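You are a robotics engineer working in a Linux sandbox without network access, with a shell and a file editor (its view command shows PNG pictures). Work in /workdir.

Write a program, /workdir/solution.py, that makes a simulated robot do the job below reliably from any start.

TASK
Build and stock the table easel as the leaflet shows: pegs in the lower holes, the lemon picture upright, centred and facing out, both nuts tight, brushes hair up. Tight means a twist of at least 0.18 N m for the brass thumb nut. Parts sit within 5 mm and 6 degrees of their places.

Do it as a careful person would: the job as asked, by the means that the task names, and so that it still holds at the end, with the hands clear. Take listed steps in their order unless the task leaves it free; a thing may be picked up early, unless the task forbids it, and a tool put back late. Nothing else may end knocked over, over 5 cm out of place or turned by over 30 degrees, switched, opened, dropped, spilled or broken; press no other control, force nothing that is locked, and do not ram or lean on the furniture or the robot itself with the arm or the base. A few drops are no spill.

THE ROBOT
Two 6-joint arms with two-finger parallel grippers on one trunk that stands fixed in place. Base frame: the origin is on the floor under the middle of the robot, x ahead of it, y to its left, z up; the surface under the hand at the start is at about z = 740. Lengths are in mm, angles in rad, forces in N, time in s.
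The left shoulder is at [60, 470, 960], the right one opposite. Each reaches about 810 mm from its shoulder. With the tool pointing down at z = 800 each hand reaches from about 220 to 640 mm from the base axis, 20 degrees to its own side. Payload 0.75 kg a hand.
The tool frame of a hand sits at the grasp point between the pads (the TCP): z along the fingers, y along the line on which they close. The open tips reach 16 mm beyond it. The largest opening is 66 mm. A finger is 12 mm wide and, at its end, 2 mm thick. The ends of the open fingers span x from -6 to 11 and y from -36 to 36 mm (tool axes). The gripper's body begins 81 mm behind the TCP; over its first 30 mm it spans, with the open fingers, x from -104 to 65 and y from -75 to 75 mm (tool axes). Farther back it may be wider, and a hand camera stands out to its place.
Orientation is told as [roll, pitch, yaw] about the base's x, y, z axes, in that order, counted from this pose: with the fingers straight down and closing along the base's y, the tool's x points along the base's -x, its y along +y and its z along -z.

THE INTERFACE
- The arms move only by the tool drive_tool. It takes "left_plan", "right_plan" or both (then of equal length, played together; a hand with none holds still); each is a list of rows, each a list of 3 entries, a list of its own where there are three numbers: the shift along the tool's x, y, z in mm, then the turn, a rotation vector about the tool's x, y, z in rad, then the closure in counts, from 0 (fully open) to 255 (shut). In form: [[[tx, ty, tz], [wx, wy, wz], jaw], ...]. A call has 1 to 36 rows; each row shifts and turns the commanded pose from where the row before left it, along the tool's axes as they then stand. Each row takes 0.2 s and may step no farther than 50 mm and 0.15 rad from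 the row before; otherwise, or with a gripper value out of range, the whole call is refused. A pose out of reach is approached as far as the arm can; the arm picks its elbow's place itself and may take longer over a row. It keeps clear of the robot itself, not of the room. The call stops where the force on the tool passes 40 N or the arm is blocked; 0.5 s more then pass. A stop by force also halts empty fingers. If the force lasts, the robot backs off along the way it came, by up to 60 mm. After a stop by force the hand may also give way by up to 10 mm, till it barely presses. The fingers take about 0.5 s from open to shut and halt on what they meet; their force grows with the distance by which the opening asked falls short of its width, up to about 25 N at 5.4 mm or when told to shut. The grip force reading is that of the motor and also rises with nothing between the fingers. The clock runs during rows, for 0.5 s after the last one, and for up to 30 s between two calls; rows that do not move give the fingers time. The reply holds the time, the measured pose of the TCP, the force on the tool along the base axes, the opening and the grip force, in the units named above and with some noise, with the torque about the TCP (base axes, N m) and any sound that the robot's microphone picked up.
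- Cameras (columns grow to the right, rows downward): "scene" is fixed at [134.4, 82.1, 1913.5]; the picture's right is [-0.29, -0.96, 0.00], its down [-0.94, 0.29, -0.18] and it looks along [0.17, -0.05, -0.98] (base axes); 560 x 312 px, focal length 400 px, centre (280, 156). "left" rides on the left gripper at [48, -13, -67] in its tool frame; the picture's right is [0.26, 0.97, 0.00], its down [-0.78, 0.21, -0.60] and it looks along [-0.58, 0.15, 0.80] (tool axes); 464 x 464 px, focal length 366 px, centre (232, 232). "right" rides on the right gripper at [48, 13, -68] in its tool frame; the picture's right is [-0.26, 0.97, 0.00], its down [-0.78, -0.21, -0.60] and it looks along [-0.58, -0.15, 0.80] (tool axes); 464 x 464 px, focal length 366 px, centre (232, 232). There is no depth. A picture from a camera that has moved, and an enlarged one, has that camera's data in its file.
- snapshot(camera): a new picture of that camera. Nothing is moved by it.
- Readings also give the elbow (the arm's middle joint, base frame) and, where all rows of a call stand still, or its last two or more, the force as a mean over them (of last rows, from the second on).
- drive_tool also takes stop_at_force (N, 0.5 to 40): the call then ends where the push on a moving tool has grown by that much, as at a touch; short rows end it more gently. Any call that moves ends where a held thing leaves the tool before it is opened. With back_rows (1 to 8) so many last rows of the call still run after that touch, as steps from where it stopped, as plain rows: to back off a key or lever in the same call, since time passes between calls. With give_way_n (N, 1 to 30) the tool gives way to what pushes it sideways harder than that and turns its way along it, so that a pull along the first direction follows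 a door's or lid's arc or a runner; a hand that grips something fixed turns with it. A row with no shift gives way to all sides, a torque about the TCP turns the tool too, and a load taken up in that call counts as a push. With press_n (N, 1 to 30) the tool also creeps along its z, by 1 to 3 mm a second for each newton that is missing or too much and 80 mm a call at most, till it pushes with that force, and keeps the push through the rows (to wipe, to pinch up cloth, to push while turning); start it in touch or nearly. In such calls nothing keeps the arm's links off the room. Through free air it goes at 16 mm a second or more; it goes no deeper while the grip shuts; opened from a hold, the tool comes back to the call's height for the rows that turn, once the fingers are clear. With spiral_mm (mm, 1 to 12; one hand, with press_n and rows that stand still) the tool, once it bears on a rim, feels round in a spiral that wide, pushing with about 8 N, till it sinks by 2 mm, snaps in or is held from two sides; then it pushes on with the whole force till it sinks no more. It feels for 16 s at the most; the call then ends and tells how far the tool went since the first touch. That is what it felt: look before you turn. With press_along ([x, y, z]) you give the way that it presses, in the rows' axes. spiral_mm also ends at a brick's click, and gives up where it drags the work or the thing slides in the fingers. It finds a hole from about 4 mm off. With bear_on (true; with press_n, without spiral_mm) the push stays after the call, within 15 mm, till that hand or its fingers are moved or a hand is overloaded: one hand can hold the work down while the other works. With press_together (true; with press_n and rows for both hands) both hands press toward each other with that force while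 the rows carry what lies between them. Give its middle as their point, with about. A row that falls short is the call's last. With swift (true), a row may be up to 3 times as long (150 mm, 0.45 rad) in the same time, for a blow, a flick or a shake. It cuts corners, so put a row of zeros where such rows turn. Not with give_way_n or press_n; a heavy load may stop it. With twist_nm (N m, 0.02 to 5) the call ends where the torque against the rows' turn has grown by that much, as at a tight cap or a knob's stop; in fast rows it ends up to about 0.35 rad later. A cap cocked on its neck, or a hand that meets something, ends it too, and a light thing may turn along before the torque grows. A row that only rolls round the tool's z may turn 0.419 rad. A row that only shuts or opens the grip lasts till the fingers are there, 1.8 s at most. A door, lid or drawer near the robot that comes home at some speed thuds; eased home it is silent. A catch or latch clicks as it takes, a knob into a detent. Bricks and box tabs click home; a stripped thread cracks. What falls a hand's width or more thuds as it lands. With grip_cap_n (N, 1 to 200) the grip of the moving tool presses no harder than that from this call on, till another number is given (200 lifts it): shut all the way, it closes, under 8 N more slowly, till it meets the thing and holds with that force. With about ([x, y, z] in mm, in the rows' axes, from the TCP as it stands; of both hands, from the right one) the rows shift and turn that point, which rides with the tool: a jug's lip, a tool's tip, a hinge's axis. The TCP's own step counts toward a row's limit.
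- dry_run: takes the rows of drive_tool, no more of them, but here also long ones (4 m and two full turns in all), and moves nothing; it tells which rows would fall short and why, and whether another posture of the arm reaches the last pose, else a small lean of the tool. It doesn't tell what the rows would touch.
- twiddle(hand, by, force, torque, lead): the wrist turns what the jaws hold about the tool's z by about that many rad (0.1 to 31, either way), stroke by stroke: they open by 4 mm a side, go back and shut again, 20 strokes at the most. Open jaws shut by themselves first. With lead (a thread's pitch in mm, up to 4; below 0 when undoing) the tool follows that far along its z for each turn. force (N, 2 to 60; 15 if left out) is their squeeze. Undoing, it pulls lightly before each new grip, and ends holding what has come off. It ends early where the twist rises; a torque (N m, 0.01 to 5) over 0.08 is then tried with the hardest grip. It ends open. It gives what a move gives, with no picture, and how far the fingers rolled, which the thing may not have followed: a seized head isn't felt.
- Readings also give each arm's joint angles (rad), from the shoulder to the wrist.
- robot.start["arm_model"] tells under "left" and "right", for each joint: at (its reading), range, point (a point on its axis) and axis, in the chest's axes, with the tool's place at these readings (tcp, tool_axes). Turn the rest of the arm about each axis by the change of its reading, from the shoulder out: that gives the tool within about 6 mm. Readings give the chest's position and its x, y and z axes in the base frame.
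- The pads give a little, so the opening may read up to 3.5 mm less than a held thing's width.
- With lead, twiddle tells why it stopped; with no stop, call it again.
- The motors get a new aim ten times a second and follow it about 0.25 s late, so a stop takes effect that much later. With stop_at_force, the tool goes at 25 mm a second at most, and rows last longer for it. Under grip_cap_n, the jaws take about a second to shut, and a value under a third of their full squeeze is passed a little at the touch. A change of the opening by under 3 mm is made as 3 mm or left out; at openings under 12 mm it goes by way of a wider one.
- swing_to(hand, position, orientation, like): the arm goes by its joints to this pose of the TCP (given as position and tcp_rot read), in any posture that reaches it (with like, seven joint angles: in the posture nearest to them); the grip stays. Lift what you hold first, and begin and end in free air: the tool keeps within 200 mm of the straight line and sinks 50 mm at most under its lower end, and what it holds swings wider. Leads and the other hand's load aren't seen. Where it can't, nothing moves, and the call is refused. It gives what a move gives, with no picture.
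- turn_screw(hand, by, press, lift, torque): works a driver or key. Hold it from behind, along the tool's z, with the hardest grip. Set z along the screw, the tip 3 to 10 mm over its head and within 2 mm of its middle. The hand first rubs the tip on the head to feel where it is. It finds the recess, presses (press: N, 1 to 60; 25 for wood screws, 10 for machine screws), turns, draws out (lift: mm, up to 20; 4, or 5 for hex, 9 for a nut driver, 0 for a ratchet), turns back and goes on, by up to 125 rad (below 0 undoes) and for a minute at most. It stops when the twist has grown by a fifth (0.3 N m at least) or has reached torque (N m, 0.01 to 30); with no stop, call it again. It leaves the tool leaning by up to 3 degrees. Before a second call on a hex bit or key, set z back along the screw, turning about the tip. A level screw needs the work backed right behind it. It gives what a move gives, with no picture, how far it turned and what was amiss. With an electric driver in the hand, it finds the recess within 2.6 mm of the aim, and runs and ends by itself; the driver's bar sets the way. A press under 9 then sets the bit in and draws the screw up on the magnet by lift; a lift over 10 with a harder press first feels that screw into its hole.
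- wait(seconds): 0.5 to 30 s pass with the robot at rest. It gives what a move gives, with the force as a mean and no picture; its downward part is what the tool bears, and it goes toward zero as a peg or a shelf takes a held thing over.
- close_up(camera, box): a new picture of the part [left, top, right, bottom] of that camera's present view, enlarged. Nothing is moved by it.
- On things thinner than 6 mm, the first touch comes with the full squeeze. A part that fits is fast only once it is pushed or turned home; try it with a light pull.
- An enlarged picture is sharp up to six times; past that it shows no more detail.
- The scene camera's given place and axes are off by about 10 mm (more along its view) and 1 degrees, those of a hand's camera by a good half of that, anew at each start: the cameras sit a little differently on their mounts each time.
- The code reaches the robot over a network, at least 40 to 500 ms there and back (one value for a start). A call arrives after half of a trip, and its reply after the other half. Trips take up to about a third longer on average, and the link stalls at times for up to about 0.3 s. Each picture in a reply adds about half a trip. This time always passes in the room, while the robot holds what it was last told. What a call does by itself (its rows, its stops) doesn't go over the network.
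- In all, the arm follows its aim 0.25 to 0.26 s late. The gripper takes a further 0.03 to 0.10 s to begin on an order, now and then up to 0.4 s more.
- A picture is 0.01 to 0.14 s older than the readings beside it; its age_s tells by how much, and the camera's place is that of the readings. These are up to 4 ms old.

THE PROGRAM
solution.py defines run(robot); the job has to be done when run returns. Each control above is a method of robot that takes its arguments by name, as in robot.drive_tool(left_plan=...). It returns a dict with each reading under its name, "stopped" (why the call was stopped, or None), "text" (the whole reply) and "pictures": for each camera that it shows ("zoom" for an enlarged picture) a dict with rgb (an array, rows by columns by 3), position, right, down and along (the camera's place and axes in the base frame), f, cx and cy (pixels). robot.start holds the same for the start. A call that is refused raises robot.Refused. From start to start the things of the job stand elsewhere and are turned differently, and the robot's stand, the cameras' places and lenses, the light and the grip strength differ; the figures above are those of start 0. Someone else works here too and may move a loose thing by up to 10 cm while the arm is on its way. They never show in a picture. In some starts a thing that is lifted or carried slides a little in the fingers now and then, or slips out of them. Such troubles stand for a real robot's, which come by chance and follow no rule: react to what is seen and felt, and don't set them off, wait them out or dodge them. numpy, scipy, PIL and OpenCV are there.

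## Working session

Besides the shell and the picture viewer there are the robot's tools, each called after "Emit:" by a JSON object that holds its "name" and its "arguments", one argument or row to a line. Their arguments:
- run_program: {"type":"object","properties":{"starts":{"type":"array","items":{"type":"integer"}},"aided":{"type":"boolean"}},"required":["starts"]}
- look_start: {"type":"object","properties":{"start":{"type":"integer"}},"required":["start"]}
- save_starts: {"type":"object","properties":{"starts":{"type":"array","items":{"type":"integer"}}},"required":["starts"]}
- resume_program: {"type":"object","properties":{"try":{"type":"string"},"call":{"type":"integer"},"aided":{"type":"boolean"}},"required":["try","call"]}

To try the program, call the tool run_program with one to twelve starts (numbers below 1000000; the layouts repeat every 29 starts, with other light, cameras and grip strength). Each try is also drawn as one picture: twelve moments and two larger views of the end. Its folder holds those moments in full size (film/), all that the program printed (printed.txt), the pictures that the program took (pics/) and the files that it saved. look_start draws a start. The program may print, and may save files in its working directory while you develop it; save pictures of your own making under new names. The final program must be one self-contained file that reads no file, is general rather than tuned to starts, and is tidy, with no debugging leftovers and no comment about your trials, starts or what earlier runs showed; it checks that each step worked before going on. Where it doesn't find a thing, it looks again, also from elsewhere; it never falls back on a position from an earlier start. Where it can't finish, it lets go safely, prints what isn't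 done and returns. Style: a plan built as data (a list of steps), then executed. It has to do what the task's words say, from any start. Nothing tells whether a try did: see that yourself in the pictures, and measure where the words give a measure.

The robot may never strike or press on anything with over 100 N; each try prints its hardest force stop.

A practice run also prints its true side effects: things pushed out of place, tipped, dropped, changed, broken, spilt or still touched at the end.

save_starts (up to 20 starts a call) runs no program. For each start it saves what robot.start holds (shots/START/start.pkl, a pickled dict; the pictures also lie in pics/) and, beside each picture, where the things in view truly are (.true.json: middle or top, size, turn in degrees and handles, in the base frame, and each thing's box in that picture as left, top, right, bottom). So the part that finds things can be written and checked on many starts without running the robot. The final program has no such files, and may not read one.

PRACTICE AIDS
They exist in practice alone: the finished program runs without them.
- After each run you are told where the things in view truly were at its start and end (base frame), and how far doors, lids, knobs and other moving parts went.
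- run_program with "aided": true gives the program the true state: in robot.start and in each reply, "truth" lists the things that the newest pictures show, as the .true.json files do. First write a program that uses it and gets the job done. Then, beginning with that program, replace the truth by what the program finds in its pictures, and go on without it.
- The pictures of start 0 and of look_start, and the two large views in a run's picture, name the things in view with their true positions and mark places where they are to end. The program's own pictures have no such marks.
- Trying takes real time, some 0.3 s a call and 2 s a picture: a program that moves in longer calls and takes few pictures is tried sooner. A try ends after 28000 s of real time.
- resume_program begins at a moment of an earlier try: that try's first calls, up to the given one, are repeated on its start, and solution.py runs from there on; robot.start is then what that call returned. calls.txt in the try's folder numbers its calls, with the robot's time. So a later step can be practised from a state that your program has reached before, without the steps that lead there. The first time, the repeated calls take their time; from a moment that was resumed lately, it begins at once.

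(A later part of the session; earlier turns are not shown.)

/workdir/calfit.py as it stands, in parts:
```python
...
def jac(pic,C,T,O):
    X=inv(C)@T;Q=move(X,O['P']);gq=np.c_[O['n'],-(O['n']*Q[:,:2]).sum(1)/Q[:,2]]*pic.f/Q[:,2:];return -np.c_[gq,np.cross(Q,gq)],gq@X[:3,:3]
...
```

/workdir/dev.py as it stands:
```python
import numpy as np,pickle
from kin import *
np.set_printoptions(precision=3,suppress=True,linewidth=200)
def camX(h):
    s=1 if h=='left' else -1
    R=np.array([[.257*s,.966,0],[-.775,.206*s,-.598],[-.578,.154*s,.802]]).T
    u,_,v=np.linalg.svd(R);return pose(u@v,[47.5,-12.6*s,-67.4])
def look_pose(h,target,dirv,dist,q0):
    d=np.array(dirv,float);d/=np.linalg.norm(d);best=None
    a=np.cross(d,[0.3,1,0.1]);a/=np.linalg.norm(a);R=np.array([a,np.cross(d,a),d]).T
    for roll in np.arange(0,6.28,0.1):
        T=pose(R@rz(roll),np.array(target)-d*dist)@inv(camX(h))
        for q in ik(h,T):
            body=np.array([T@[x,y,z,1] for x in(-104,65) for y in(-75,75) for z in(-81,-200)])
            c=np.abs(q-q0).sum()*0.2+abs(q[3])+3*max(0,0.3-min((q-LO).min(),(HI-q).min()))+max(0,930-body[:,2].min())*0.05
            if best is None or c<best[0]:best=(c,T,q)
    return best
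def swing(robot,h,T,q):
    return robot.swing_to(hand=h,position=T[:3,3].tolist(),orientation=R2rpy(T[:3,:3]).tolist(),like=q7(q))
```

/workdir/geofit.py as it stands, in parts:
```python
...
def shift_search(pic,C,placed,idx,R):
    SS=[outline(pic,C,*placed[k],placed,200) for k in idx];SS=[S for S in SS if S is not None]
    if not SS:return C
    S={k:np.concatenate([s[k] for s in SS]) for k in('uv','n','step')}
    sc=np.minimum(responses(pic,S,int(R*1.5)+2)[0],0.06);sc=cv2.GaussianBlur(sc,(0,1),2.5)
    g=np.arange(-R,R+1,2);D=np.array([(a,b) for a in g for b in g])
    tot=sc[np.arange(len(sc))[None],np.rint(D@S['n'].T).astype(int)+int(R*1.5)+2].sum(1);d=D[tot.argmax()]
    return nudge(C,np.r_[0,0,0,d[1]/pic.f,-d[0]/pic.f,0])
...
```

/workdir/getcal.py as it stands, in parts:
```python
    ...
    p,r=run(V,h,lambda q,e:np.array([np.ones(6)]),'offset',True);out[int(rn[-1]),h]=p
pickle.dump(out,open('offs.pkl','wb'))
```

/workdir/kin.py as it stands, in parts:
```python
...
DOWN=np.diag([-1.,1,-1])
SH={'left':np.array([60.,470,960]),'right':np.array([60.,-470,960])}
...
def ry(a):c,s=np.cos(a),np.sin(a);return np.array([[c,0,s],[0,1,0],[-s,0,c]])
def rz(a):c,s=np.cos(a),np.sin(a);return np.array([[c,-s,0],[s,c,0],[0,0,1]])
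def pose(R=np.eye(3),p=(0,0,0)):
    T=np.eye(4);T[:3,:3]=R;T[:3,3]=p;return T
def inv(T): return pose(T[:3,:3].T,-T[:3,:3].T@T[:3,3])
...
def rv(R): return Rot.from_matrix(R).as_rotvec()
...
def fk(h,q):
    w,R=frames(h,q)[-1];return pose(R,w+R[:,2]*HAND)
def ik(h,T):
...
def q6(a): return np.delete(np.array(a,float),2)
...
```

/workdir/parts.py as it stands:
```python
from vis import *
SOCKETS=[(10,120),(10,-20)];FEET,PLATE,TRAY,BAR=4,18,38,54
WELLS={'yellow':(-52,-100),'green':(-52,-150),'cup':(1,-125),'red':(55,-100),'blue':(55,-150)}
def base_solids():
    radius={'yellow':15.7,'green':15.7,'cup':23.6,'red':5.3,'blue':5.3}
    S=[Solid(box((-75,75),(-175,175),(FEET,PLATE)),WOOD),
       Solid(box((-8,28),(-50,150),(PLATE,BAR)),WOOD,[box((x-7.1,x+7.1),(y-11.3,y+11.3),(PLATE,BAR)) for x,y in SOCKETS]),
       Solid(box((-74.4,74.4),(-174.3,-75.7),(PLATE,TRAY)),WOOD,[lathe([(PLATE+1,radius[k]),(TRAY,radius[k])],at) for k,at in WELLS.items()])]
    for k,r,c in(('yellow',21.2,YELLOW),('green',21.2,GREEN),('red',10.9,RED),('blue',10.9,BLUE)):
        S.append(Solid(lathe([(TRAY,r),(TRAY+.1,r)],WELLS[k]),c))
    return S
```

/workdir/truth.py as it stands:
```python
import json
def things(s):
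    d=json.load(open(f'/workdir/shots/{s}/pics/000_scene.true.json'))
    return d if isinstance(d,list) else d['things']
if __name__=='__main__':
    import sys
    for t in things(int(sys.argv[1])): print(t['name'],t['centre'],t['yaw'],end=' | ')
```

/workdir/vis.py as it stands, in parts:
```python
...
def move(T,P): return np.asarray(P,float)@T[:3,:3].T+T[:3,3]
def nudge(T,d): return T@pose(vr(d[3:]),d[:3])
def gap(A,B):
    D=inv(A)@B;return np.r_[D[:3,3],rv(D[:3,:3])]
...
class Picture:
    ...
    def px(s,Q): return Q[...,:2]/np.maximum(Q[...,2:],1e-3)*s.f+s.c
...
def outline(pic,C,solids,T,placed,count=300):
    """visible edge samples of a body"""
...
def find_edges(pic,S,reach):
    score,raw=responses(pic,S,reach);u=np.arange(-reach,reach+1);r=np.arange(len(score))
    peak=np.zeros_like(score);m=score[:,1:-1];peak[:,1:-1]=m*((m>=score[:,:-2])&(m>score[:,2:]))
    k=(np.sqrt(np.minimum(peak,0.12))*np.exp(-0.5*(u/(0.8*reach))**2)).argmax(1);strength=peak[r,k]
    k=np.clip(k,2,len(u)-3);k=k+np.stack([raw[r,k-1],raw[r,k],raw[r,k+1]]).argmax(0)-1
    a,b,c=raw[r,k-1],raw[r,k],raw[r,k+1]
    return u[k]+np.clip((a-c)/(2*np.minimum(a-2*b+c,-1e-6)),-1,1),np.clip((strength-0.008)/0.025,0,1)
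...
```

View /workdir/v/a.png

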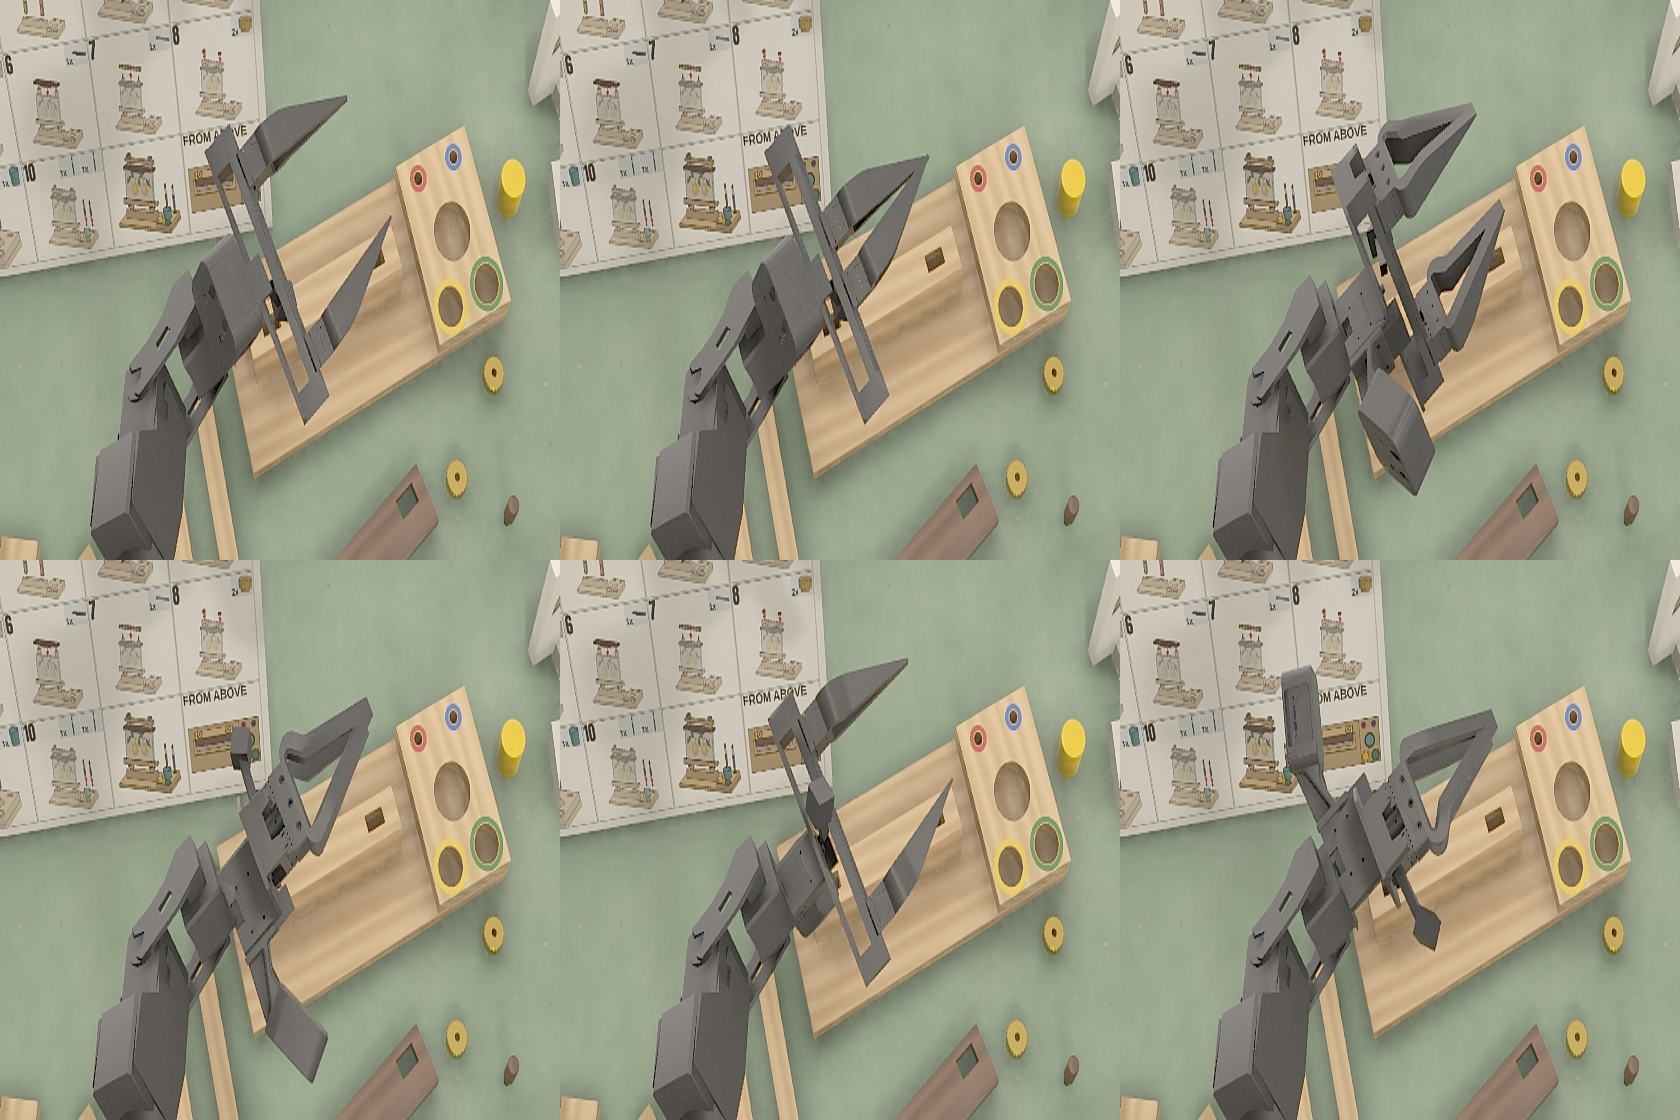

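```bash
cd /workdir; export OMP_NUM_THREADS=1; cat > /tmp/rect.py <<'E'
import sys;sys.path.insert(0,'/workdir')
import pickle
from vis import *
from parts import *
from calfit import jac
from geofit import shift_search
from PIL import Image
S=pickle.load(open('runs/011_start1/grip.pkl','rb'));off=pickle.load(open('offs.pkl','rb'))[1,'left'][9:]
pic=Picture(S[0][1]);C=pic.told;B=base_solids();T=pose(np.eye(3),[514,100,740]);pl=[(B,T)]
C=shift_search(pic,C,pl,[0],50)
for reach in(10,6,4,3):
    O=outline(pic,C,B,T,pl,300);r,w=find_edges(pic,O,reach);J,_=jac(pic,C,T,O);w=w/(1+(r/(reach/3))**2)**2
    C=nudge(C,np.linalg.solve(J.T@(J*w[:,None])+np.diag([1/2**2]*3+[1/0.03**2]*3),J.T@(w*r)))
print(gap(pic.told,C),np.median(abs(r)))
out=[];k=3
for i,ax in((0,1),(1,1),(3,0),(4,1)):
    q,p=S[i];pic=Picture(p);Tt=fk('left',q+off);z,a=np.meshgrid(np.arange(-230,40,1/k),np.arange(-115,85,1/k))
    P=np.zeros(z.shape+(3,));P[...,2]=z;P[...,ax]=a
    if ax==1:P[...,0]=4
    else:P[...,1]=0
    print(i,inv(Tt)@C[:,3])
    uv=pic.px(move(inv(C)@Tt,P)).astype(np.float32);im=cv2.remap((255*(p['rgb']/255.)**.55).astype('uint8'),uv[...,0],uv[...,1],cv2.INTER_CUBIC)
    for zz in range(-220,40,20):
        for aa in range(-100,85,20):cv2.circle(im,((zz+230)*k,(aa+115)*k),1,(255,0,0),-1)
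        cv2.putText(im,str(zz),((zz+230)*k-15,12),0,.4,(0,0,255))
    for aa in range(-100,85,20):cv2.putText(im,str(aa),(0,(aa+115)*k+4),0,.4,(0,0,255))
    out.append(im)
Image.fromarray(np.vstack([np.hstack(out[:2]),np.hstack(out[2:])])).save('v/a.png')
E
python3 /tmp/rect.py
```

```text
[ 0.15  -1.743  0.169  0.    -0.005  0.017] 0.2251729518175125
0 [-774.47   -69.422  -72.873    1.   ]
1 [-774.47   -69.422  -72.873    1.   ]
3 [-71.965 778.479 -74.572   1.   ]
4 [778.899  73.834 -75.856   1.   ]
```

View /workdir/v/a.png

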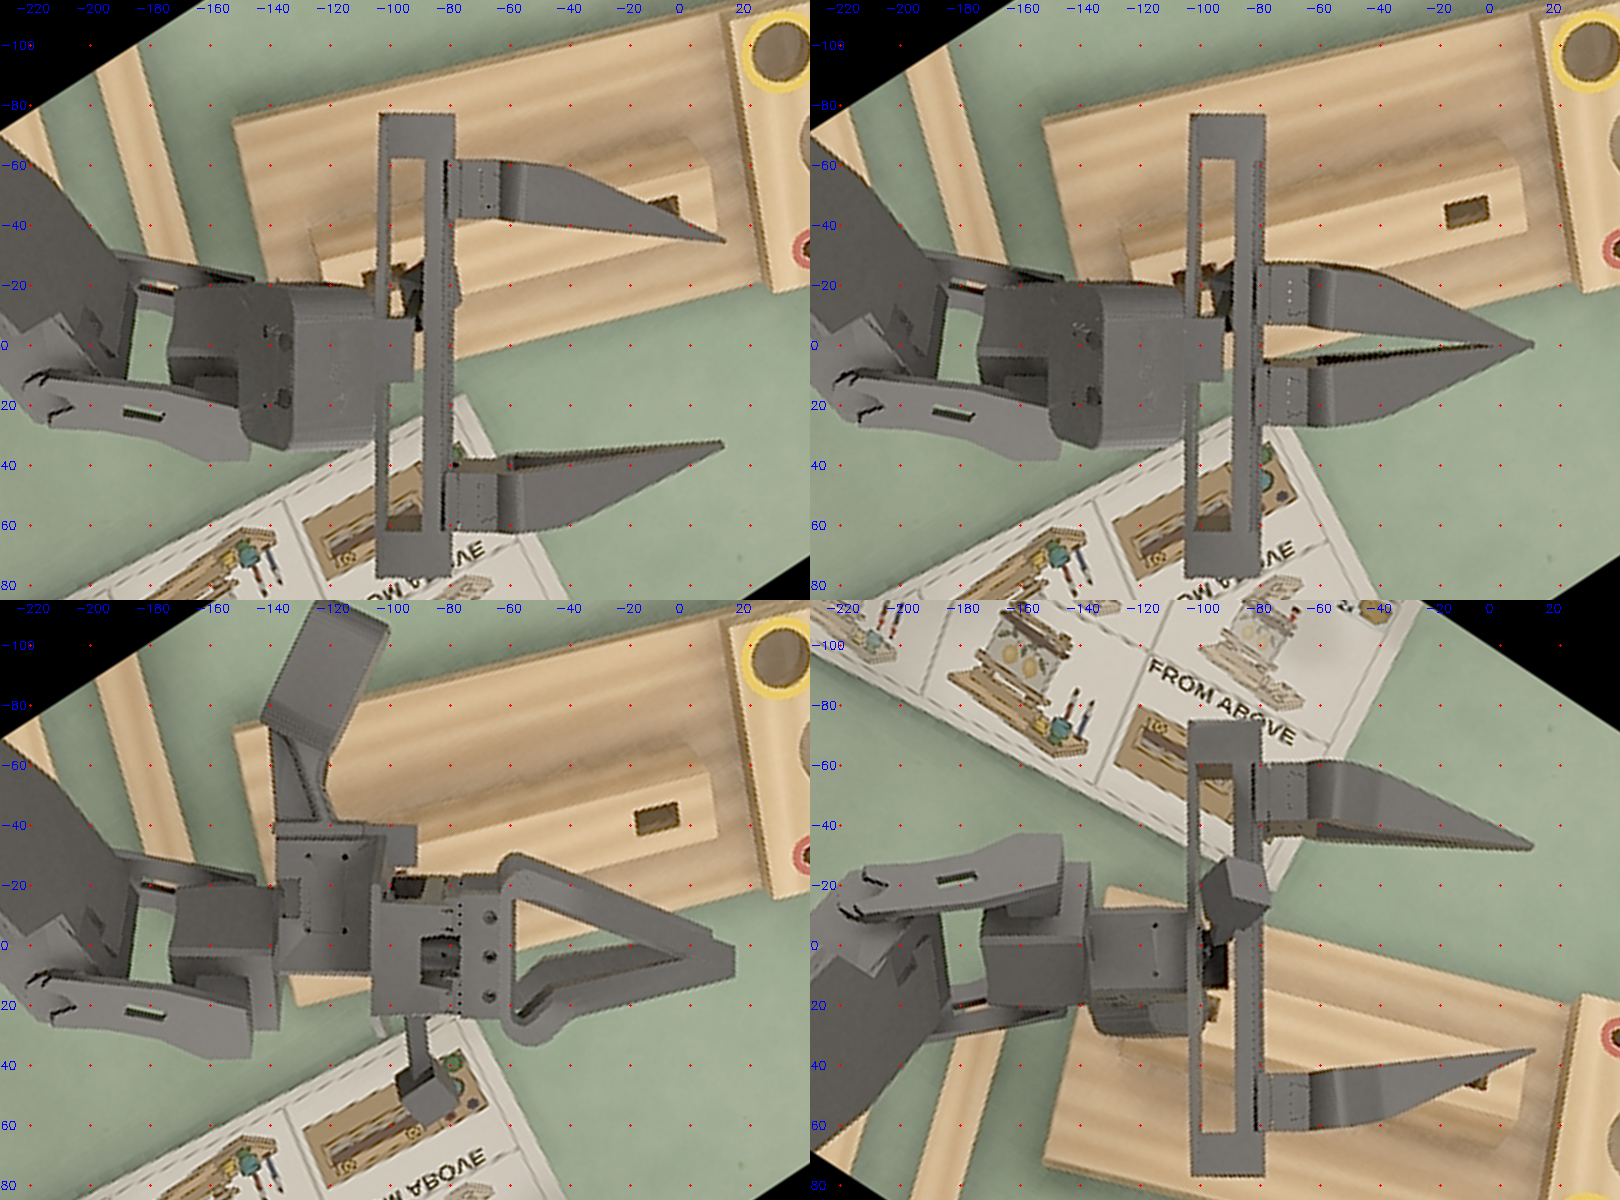

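```bash
cd /workdir
python3 -c "
from truth import *
import glob,json
for s in range(20):
    T={}
    for f in glob.glob(f'shots/{s}/pics/*.true.json'):
        d=json.load(open(f));d=d if isinstance(d,list) else d['things']
        for t in d:T[t['name']]=t
    print(s,*[(k[:9],[int(x) for x in T[k]['centre']],int(T[k]['yaw'])) for k in ('easel base','leaflet','small lemon canvas','canvas holder','peg holder') if k in T])
    for k in ('leaflet','canvas holder'):
        if k in T and s<8:print('   ',k,T[k]['size'],T[k]['tilt'],T[k]['foot_top_z'])
"; python3 -c "
import pickle,numpy as np
from PIL import Image
L=pickle.load(open('runs/005_start0/geo0.pkl','rb'))
for i,l in enumerate(L):print(i,l[0],l[1],l[3]['rgb'].shape,l[3]['f'],end=' | ') if i>=25 and i%2==0 else 0
" | cut -c1-1500
```

```text
0 ('easel bas', [464, 50, 767], -90) ('small lem', [517, -252, 811], -82)
1 ('easel bas', [514, 100, 767], -90) ('small lem', [596, -269, 811], -87) ('peg holde', [476, -251, 752], -104)
2 ('small lem', [701, -142, 811], -54) ('peg holde', [466, -263, 752], -94)
3 ('easel bas', [514, 100, 767], -90) ('small lem', [703, -208, 811], -87)
4 ('easel bas', [514, 100, 767], -90) ('small lem', [578, -238, 811], -85) ('canvas ho', [578, -238, 752], -85) ('peg holde', [484, -231, 752], -86)
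    canvas holder [120.0, 60.0, 24.0] 0 [740.0, 764.0]
5 ('small lem', [630, -140, 811], -96) ('peg holde', [502, -228, 752], -109)
6 ('small lem', [706, -135, 811], -61) ('peg holde', [472, -194, 752], -104)
7 ('easel bas', [514, 50, 767], -90) ('small lem', [691, -140, 811], -73)
8 ('easel bas', [514, 0, 767], -90) ('small lem', [661, -322, 811], -94) ('canvas ho', [661, -322, 752], -94) ('peg holde', [470, -353, 752], -74)
9 ('easel bas', [514, 150, 767], -90) ('small lem', [635, -165, 811], -79) ('peg holde', [476, -233, 752], -84)
10 ('easel bas', [514, 150, 767], -90) ('small lem', [637, -125, 811], -126) ('peg holde', [473, -239, 752], -90)
11 ('easel bas', [564, 50, 767], -90) ('small lem', [744, -158, 811], -115)
12 ('easel bas', [464, -50, 767], -90) ('small lem', [562, -412, 811], -89)
13 ('small lem', [570, -270, 811], -124) ('peg holde', [441, -278, 752], -87)
14 ('easel bas', [514, 150, 767], -90) ('small lem', [694, -109, 811], -82)
15 ('easel bas', [614, 50, 767], -90) ('small lem', [683, -279, 811], -121)
16 ('small lem', [662, -68, 811], -78) ('peg holde', [430, -186, 752], -89)
17 ('small lem', [649, -216, 811], -55) ('peg holde', [481, -284, 752], -80)
18 ('small lem', [543, -179, 811], -96) ('canvas ho', [543, -179, 752], -96) ('peg holde', [437, -253, 752], -87)
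19 ('small lem', [558, -218, 811], -60) ('canvas ho', [558, -218, 752], -60) ('peg holde', [442, -306, 752], -85)
26 right [0.754 0.457 1.6   0.169 0.469 2.627] (464, 464, 3) 975.9 | 28 right [ 0.775  0.487  1.408  0.007  1.285 -0.257] (464, 464, 3) 975.9 | 30 right [ 0.897  0.602  1.206 -0.321  1.899 -0.805] (464, 464, 3) 975.9 | 32 right [ 1.223  0.03   2.272 -0.176  0.768  1.133] (464, 464, 3) 975.9 | 34 right [ 0.028 -0.023  2.429  0.045  0.489 -0.234] (464, 464, 3) 975.9 | 36 right [-0.017 -0.113  2.527 -0.086  0.904 -0.321] (464, 464, 3) 975.9 | 38 right [ 0.607 -0.799  2.726 -0.042  0.731  0.66 ] (464, 464, 3) 975.9 | 40 right [ 0.164  0.007  1.857 -0.009  0.85  -2.056] (464, 464, 3) 975.9 | 42 right [ 1.063  0.326  1.777 -0.017  1.007 -0.513] (464, 464, 3) 975.9 | 44 right [ 6.510e-01 -2.040e-01  2.435e+00 -2.000e-03  9.420e-01 -3.980e-01] (464, 464, 3) 975.9 | 
```

```bash
cd /workdir; cat > solution.py <<'E'
import sys;sys.path.insert(0,'/workdir')
from dev import *
def run(robot):
    h='right';cmd={};off=pickle.load(open('/workdir/offs.pkl','rb'))[1,h][9:]
    qq=np.array([-0.9,-0.5,1.7,0,1.5,0])
    for hh in SH:swing(robot,hh,fk(hh,qq),qq);cmd[hh]=qq
    def go(q,jaw=0):
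        n=1;q=q-off+[0,-.018,-.008,0,0,0]
        while True:
            Ts=[fk(h,cmd[h]+(q-cmd[h])*s) for s in np.linspace(0,1,n+1)];D=[inv(a)@b for a,b in zip(Ts,Ts[1:])]
            if all(np.linalg.norm(d[:3,3])<45 and np.linalg.norm(rv(d[:3,:3]))<.14 for d in D) and np.abs(q-cmd[h]).max()/n<.15:break
            n+=1
        rows=[[d[:3,3].tolist(),rv(d[:3,:3]).tolist(),jaw] for d in D]+[[[0,0,0],[0,0,0],jaw]]*2
        for i in range(0,len(rows),36):r=robot.drive_tool(**{h+'_plan':rows[i:i+36]})
        cmd[h]=q;return r
    shots=[];high=np.array([0.3,-.3,1.7,0,1.2,0]);go(high)
    for tgt,d,dist,z in [((596,-269,800),(1,-.1,-.9),330,0),((596,-269,800),(.3,1,-.9),300,0),((596,-269,790),(-.35,.6,-1),300,0),((596,-269,790),(-.3,-.2,-1),290,0),((466,-290,815),(1,.2,-.8),280,0),((466,-290,815),(.2,1,-.9),260,0),((476,-251,780),(.3,-.5,-1),300,0)]:
        b=look_pose(h,tgt,d,dist,high)
        if b is None or b[2][4]<.2:print('none',d,b and b[2]);continue
        r=go(b[2]);shots.append((q6(r[h+'_joint angles']),robot.snapshot(camera=h)['pictures'][h]));go(high)
    pickle.dump(shots,open('geo1.pkl','wb'))
    def at(p,R):
        q=[x for x in ik(h,pose(R,p)) if x[4]>0][0];r=go(q,255);print(p,fk(h,q6(r[h+'_joint angles'])+off)[:3,3].round(1),r[h+'_force'])
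    R=rz(.4)@ry(-.45)@DOWN
    for p in [(560,-345,960),(560,-345,850),(560,-345,790),(570,-345,790),(578,-345,790),(586,-345,790),(594,-345,790),(602,-345,790),(560,-345,790),(560,-345,960)]:at(p,R)
    robot.snapshot(camera='scene');go(qq);robot.snapshot(camera='scene')
E
```

```text
(no output)
```

Emit:
{"name": "run_program", "arguments": {
  "starts": [1]
}}

```text
start 1: the program ran to its end; ended at 74 s after 34 calls; force stops 0; side effects: none; picture: runs/012_start1/film.png
truly, at the start (base frame, mm): easel upright middle [413.0, 322.0, 747.0], turned -92.0 degrees; easel upright middle [441.0, 375.0, 747.0], turned -92.0 degrees; ledge peg middle [703.0, -193.0, 763.0], turned 85.0 degrees; canvas ledge middle [402.0, 607.0, 750.0], turned 156.0 degrees; small lemon canvas middle [596.0, -269.0, 811.0], turned -87.0 degrees; canvas clamp middle [330.0, 169.0, 750.0], turned -77.0 degrees; easel head rail middle [374.0, 459.0, 747.0], turned 22.0 degrees; teal water cup middle [348.0, -261.0, 768.0], turned 147.0 degrees; little yellow pot middle [525.0, -116.0, 760.0], turned 75.0 degrees; little green pot middle [384.0, -190.0, 760.0], turned -74.0 degrees; short red brush middle [461.0, -309.0, 819.0], turned -104.0 degrees; short blue brush middle [471.0, -270.0, 819.0], turned -104.0 degrees; brass thumb nut middle [349.0, 37.0, 748.0], turned 49.0 degrees; brass thumb nut middle [403.0, -38.0, 748.0], turned 117.0 degrees; easel base middle [514.0, 100.0, 767.0], turned -90.0 degrees; peg holder middle [476.0, -251.0, 752.0], turned -104.0 degrees
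truly, at the end (base frame, mm): easel upright middle [413.0, 322.0, 747.0], turned -92.0 degrees; easel upright middle [441.0, 375.0, 747.0], turned -92.0 degrees; canvas ledge middle [402.0, 607.0, 750.0], turned 156.0 degrees; small lemon canvas middle [605.0, -270.0, 811.0], turned -79.0 degrees; canvas clamp middle [330.0, 169.0, 750.0], turned -77.0 degrees; easel head rail middle [374.0, 459.0, 747.0], turned 22.0 degrees; teal water cup middle [348.0, -261.0, 768.0], turned 147.0 degrees; little yellow pot middle [525.0, -116.0, 760.0], turned 75.0 degrees; little green pot middle [384.0, -190.0, 760.0], turned -74.0 degrees; short red brush middle [461.0, -309.0, 819.0], turned -104.0 degrees; short blue brush middle [471.0, -270.0, 819.0], turned -104.0 degrees; brass thumb nut middle [349.0, 37.0, 748.0], turned 49.0 degrees; brass thumb nut middle [403.0, -38.0, 748.0], turned 117.0 degrees
none (-0.3, -0.2, -1) None
(560, -345, 960) [ 557.9 -345.7  961.6] [-6.3, -0.8, -0.8]
(560, -345, 850) [ 562.2 -343.7  856.9] [1.6, 0.9, 2.4]
(560, -345, 790) [ 563.6 -343.8  796. ] [1.2, 0.7, 1.9]
(570, -345, 790) [ 566.7 -344.2  790.4] [-6.0, -0.8, 1.9]
(578, -345, 790) [ 575.2 -343.4  791. ] [-6.3, -1.4, 1.9]
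(586, -345, 790) [ 582.6 -343.   791.6] [-7.5, -1.7, 2.4]
(594, -345, 790) [ 590.7 -344.4  791. ] [-7.2, -1.9, 1.9]
(602, -345, 790) [ 599.4 -344.2  791.5] [-7.2, -1.2, 1.0]
(560, -345, 790) [ 558.9 -347.7  782.8] [5.6, 1.1, -3.6]
(560, -345, 960) [ 557.1 -347.7  949.2] [-0.5, -0.6, -2.8]
```

```bash
cd /workdir; python3 -c "
import pickle,numpy as np,cv2,glob
from PIL import Image
S=pickle.load(open('runs/012_start1/geo1.pkl','rb'))
ims=[s[1]['rgb'] for s in S]
Image.fromarray(np.vstack([np.hstack(ims[:3]),np.hstack(ims[3:6])])).save('v/a.png')"; ls runs/012_start1/pics | tail -3
```

```text
042_scene.png
044_scene.json
044_scene.png
```

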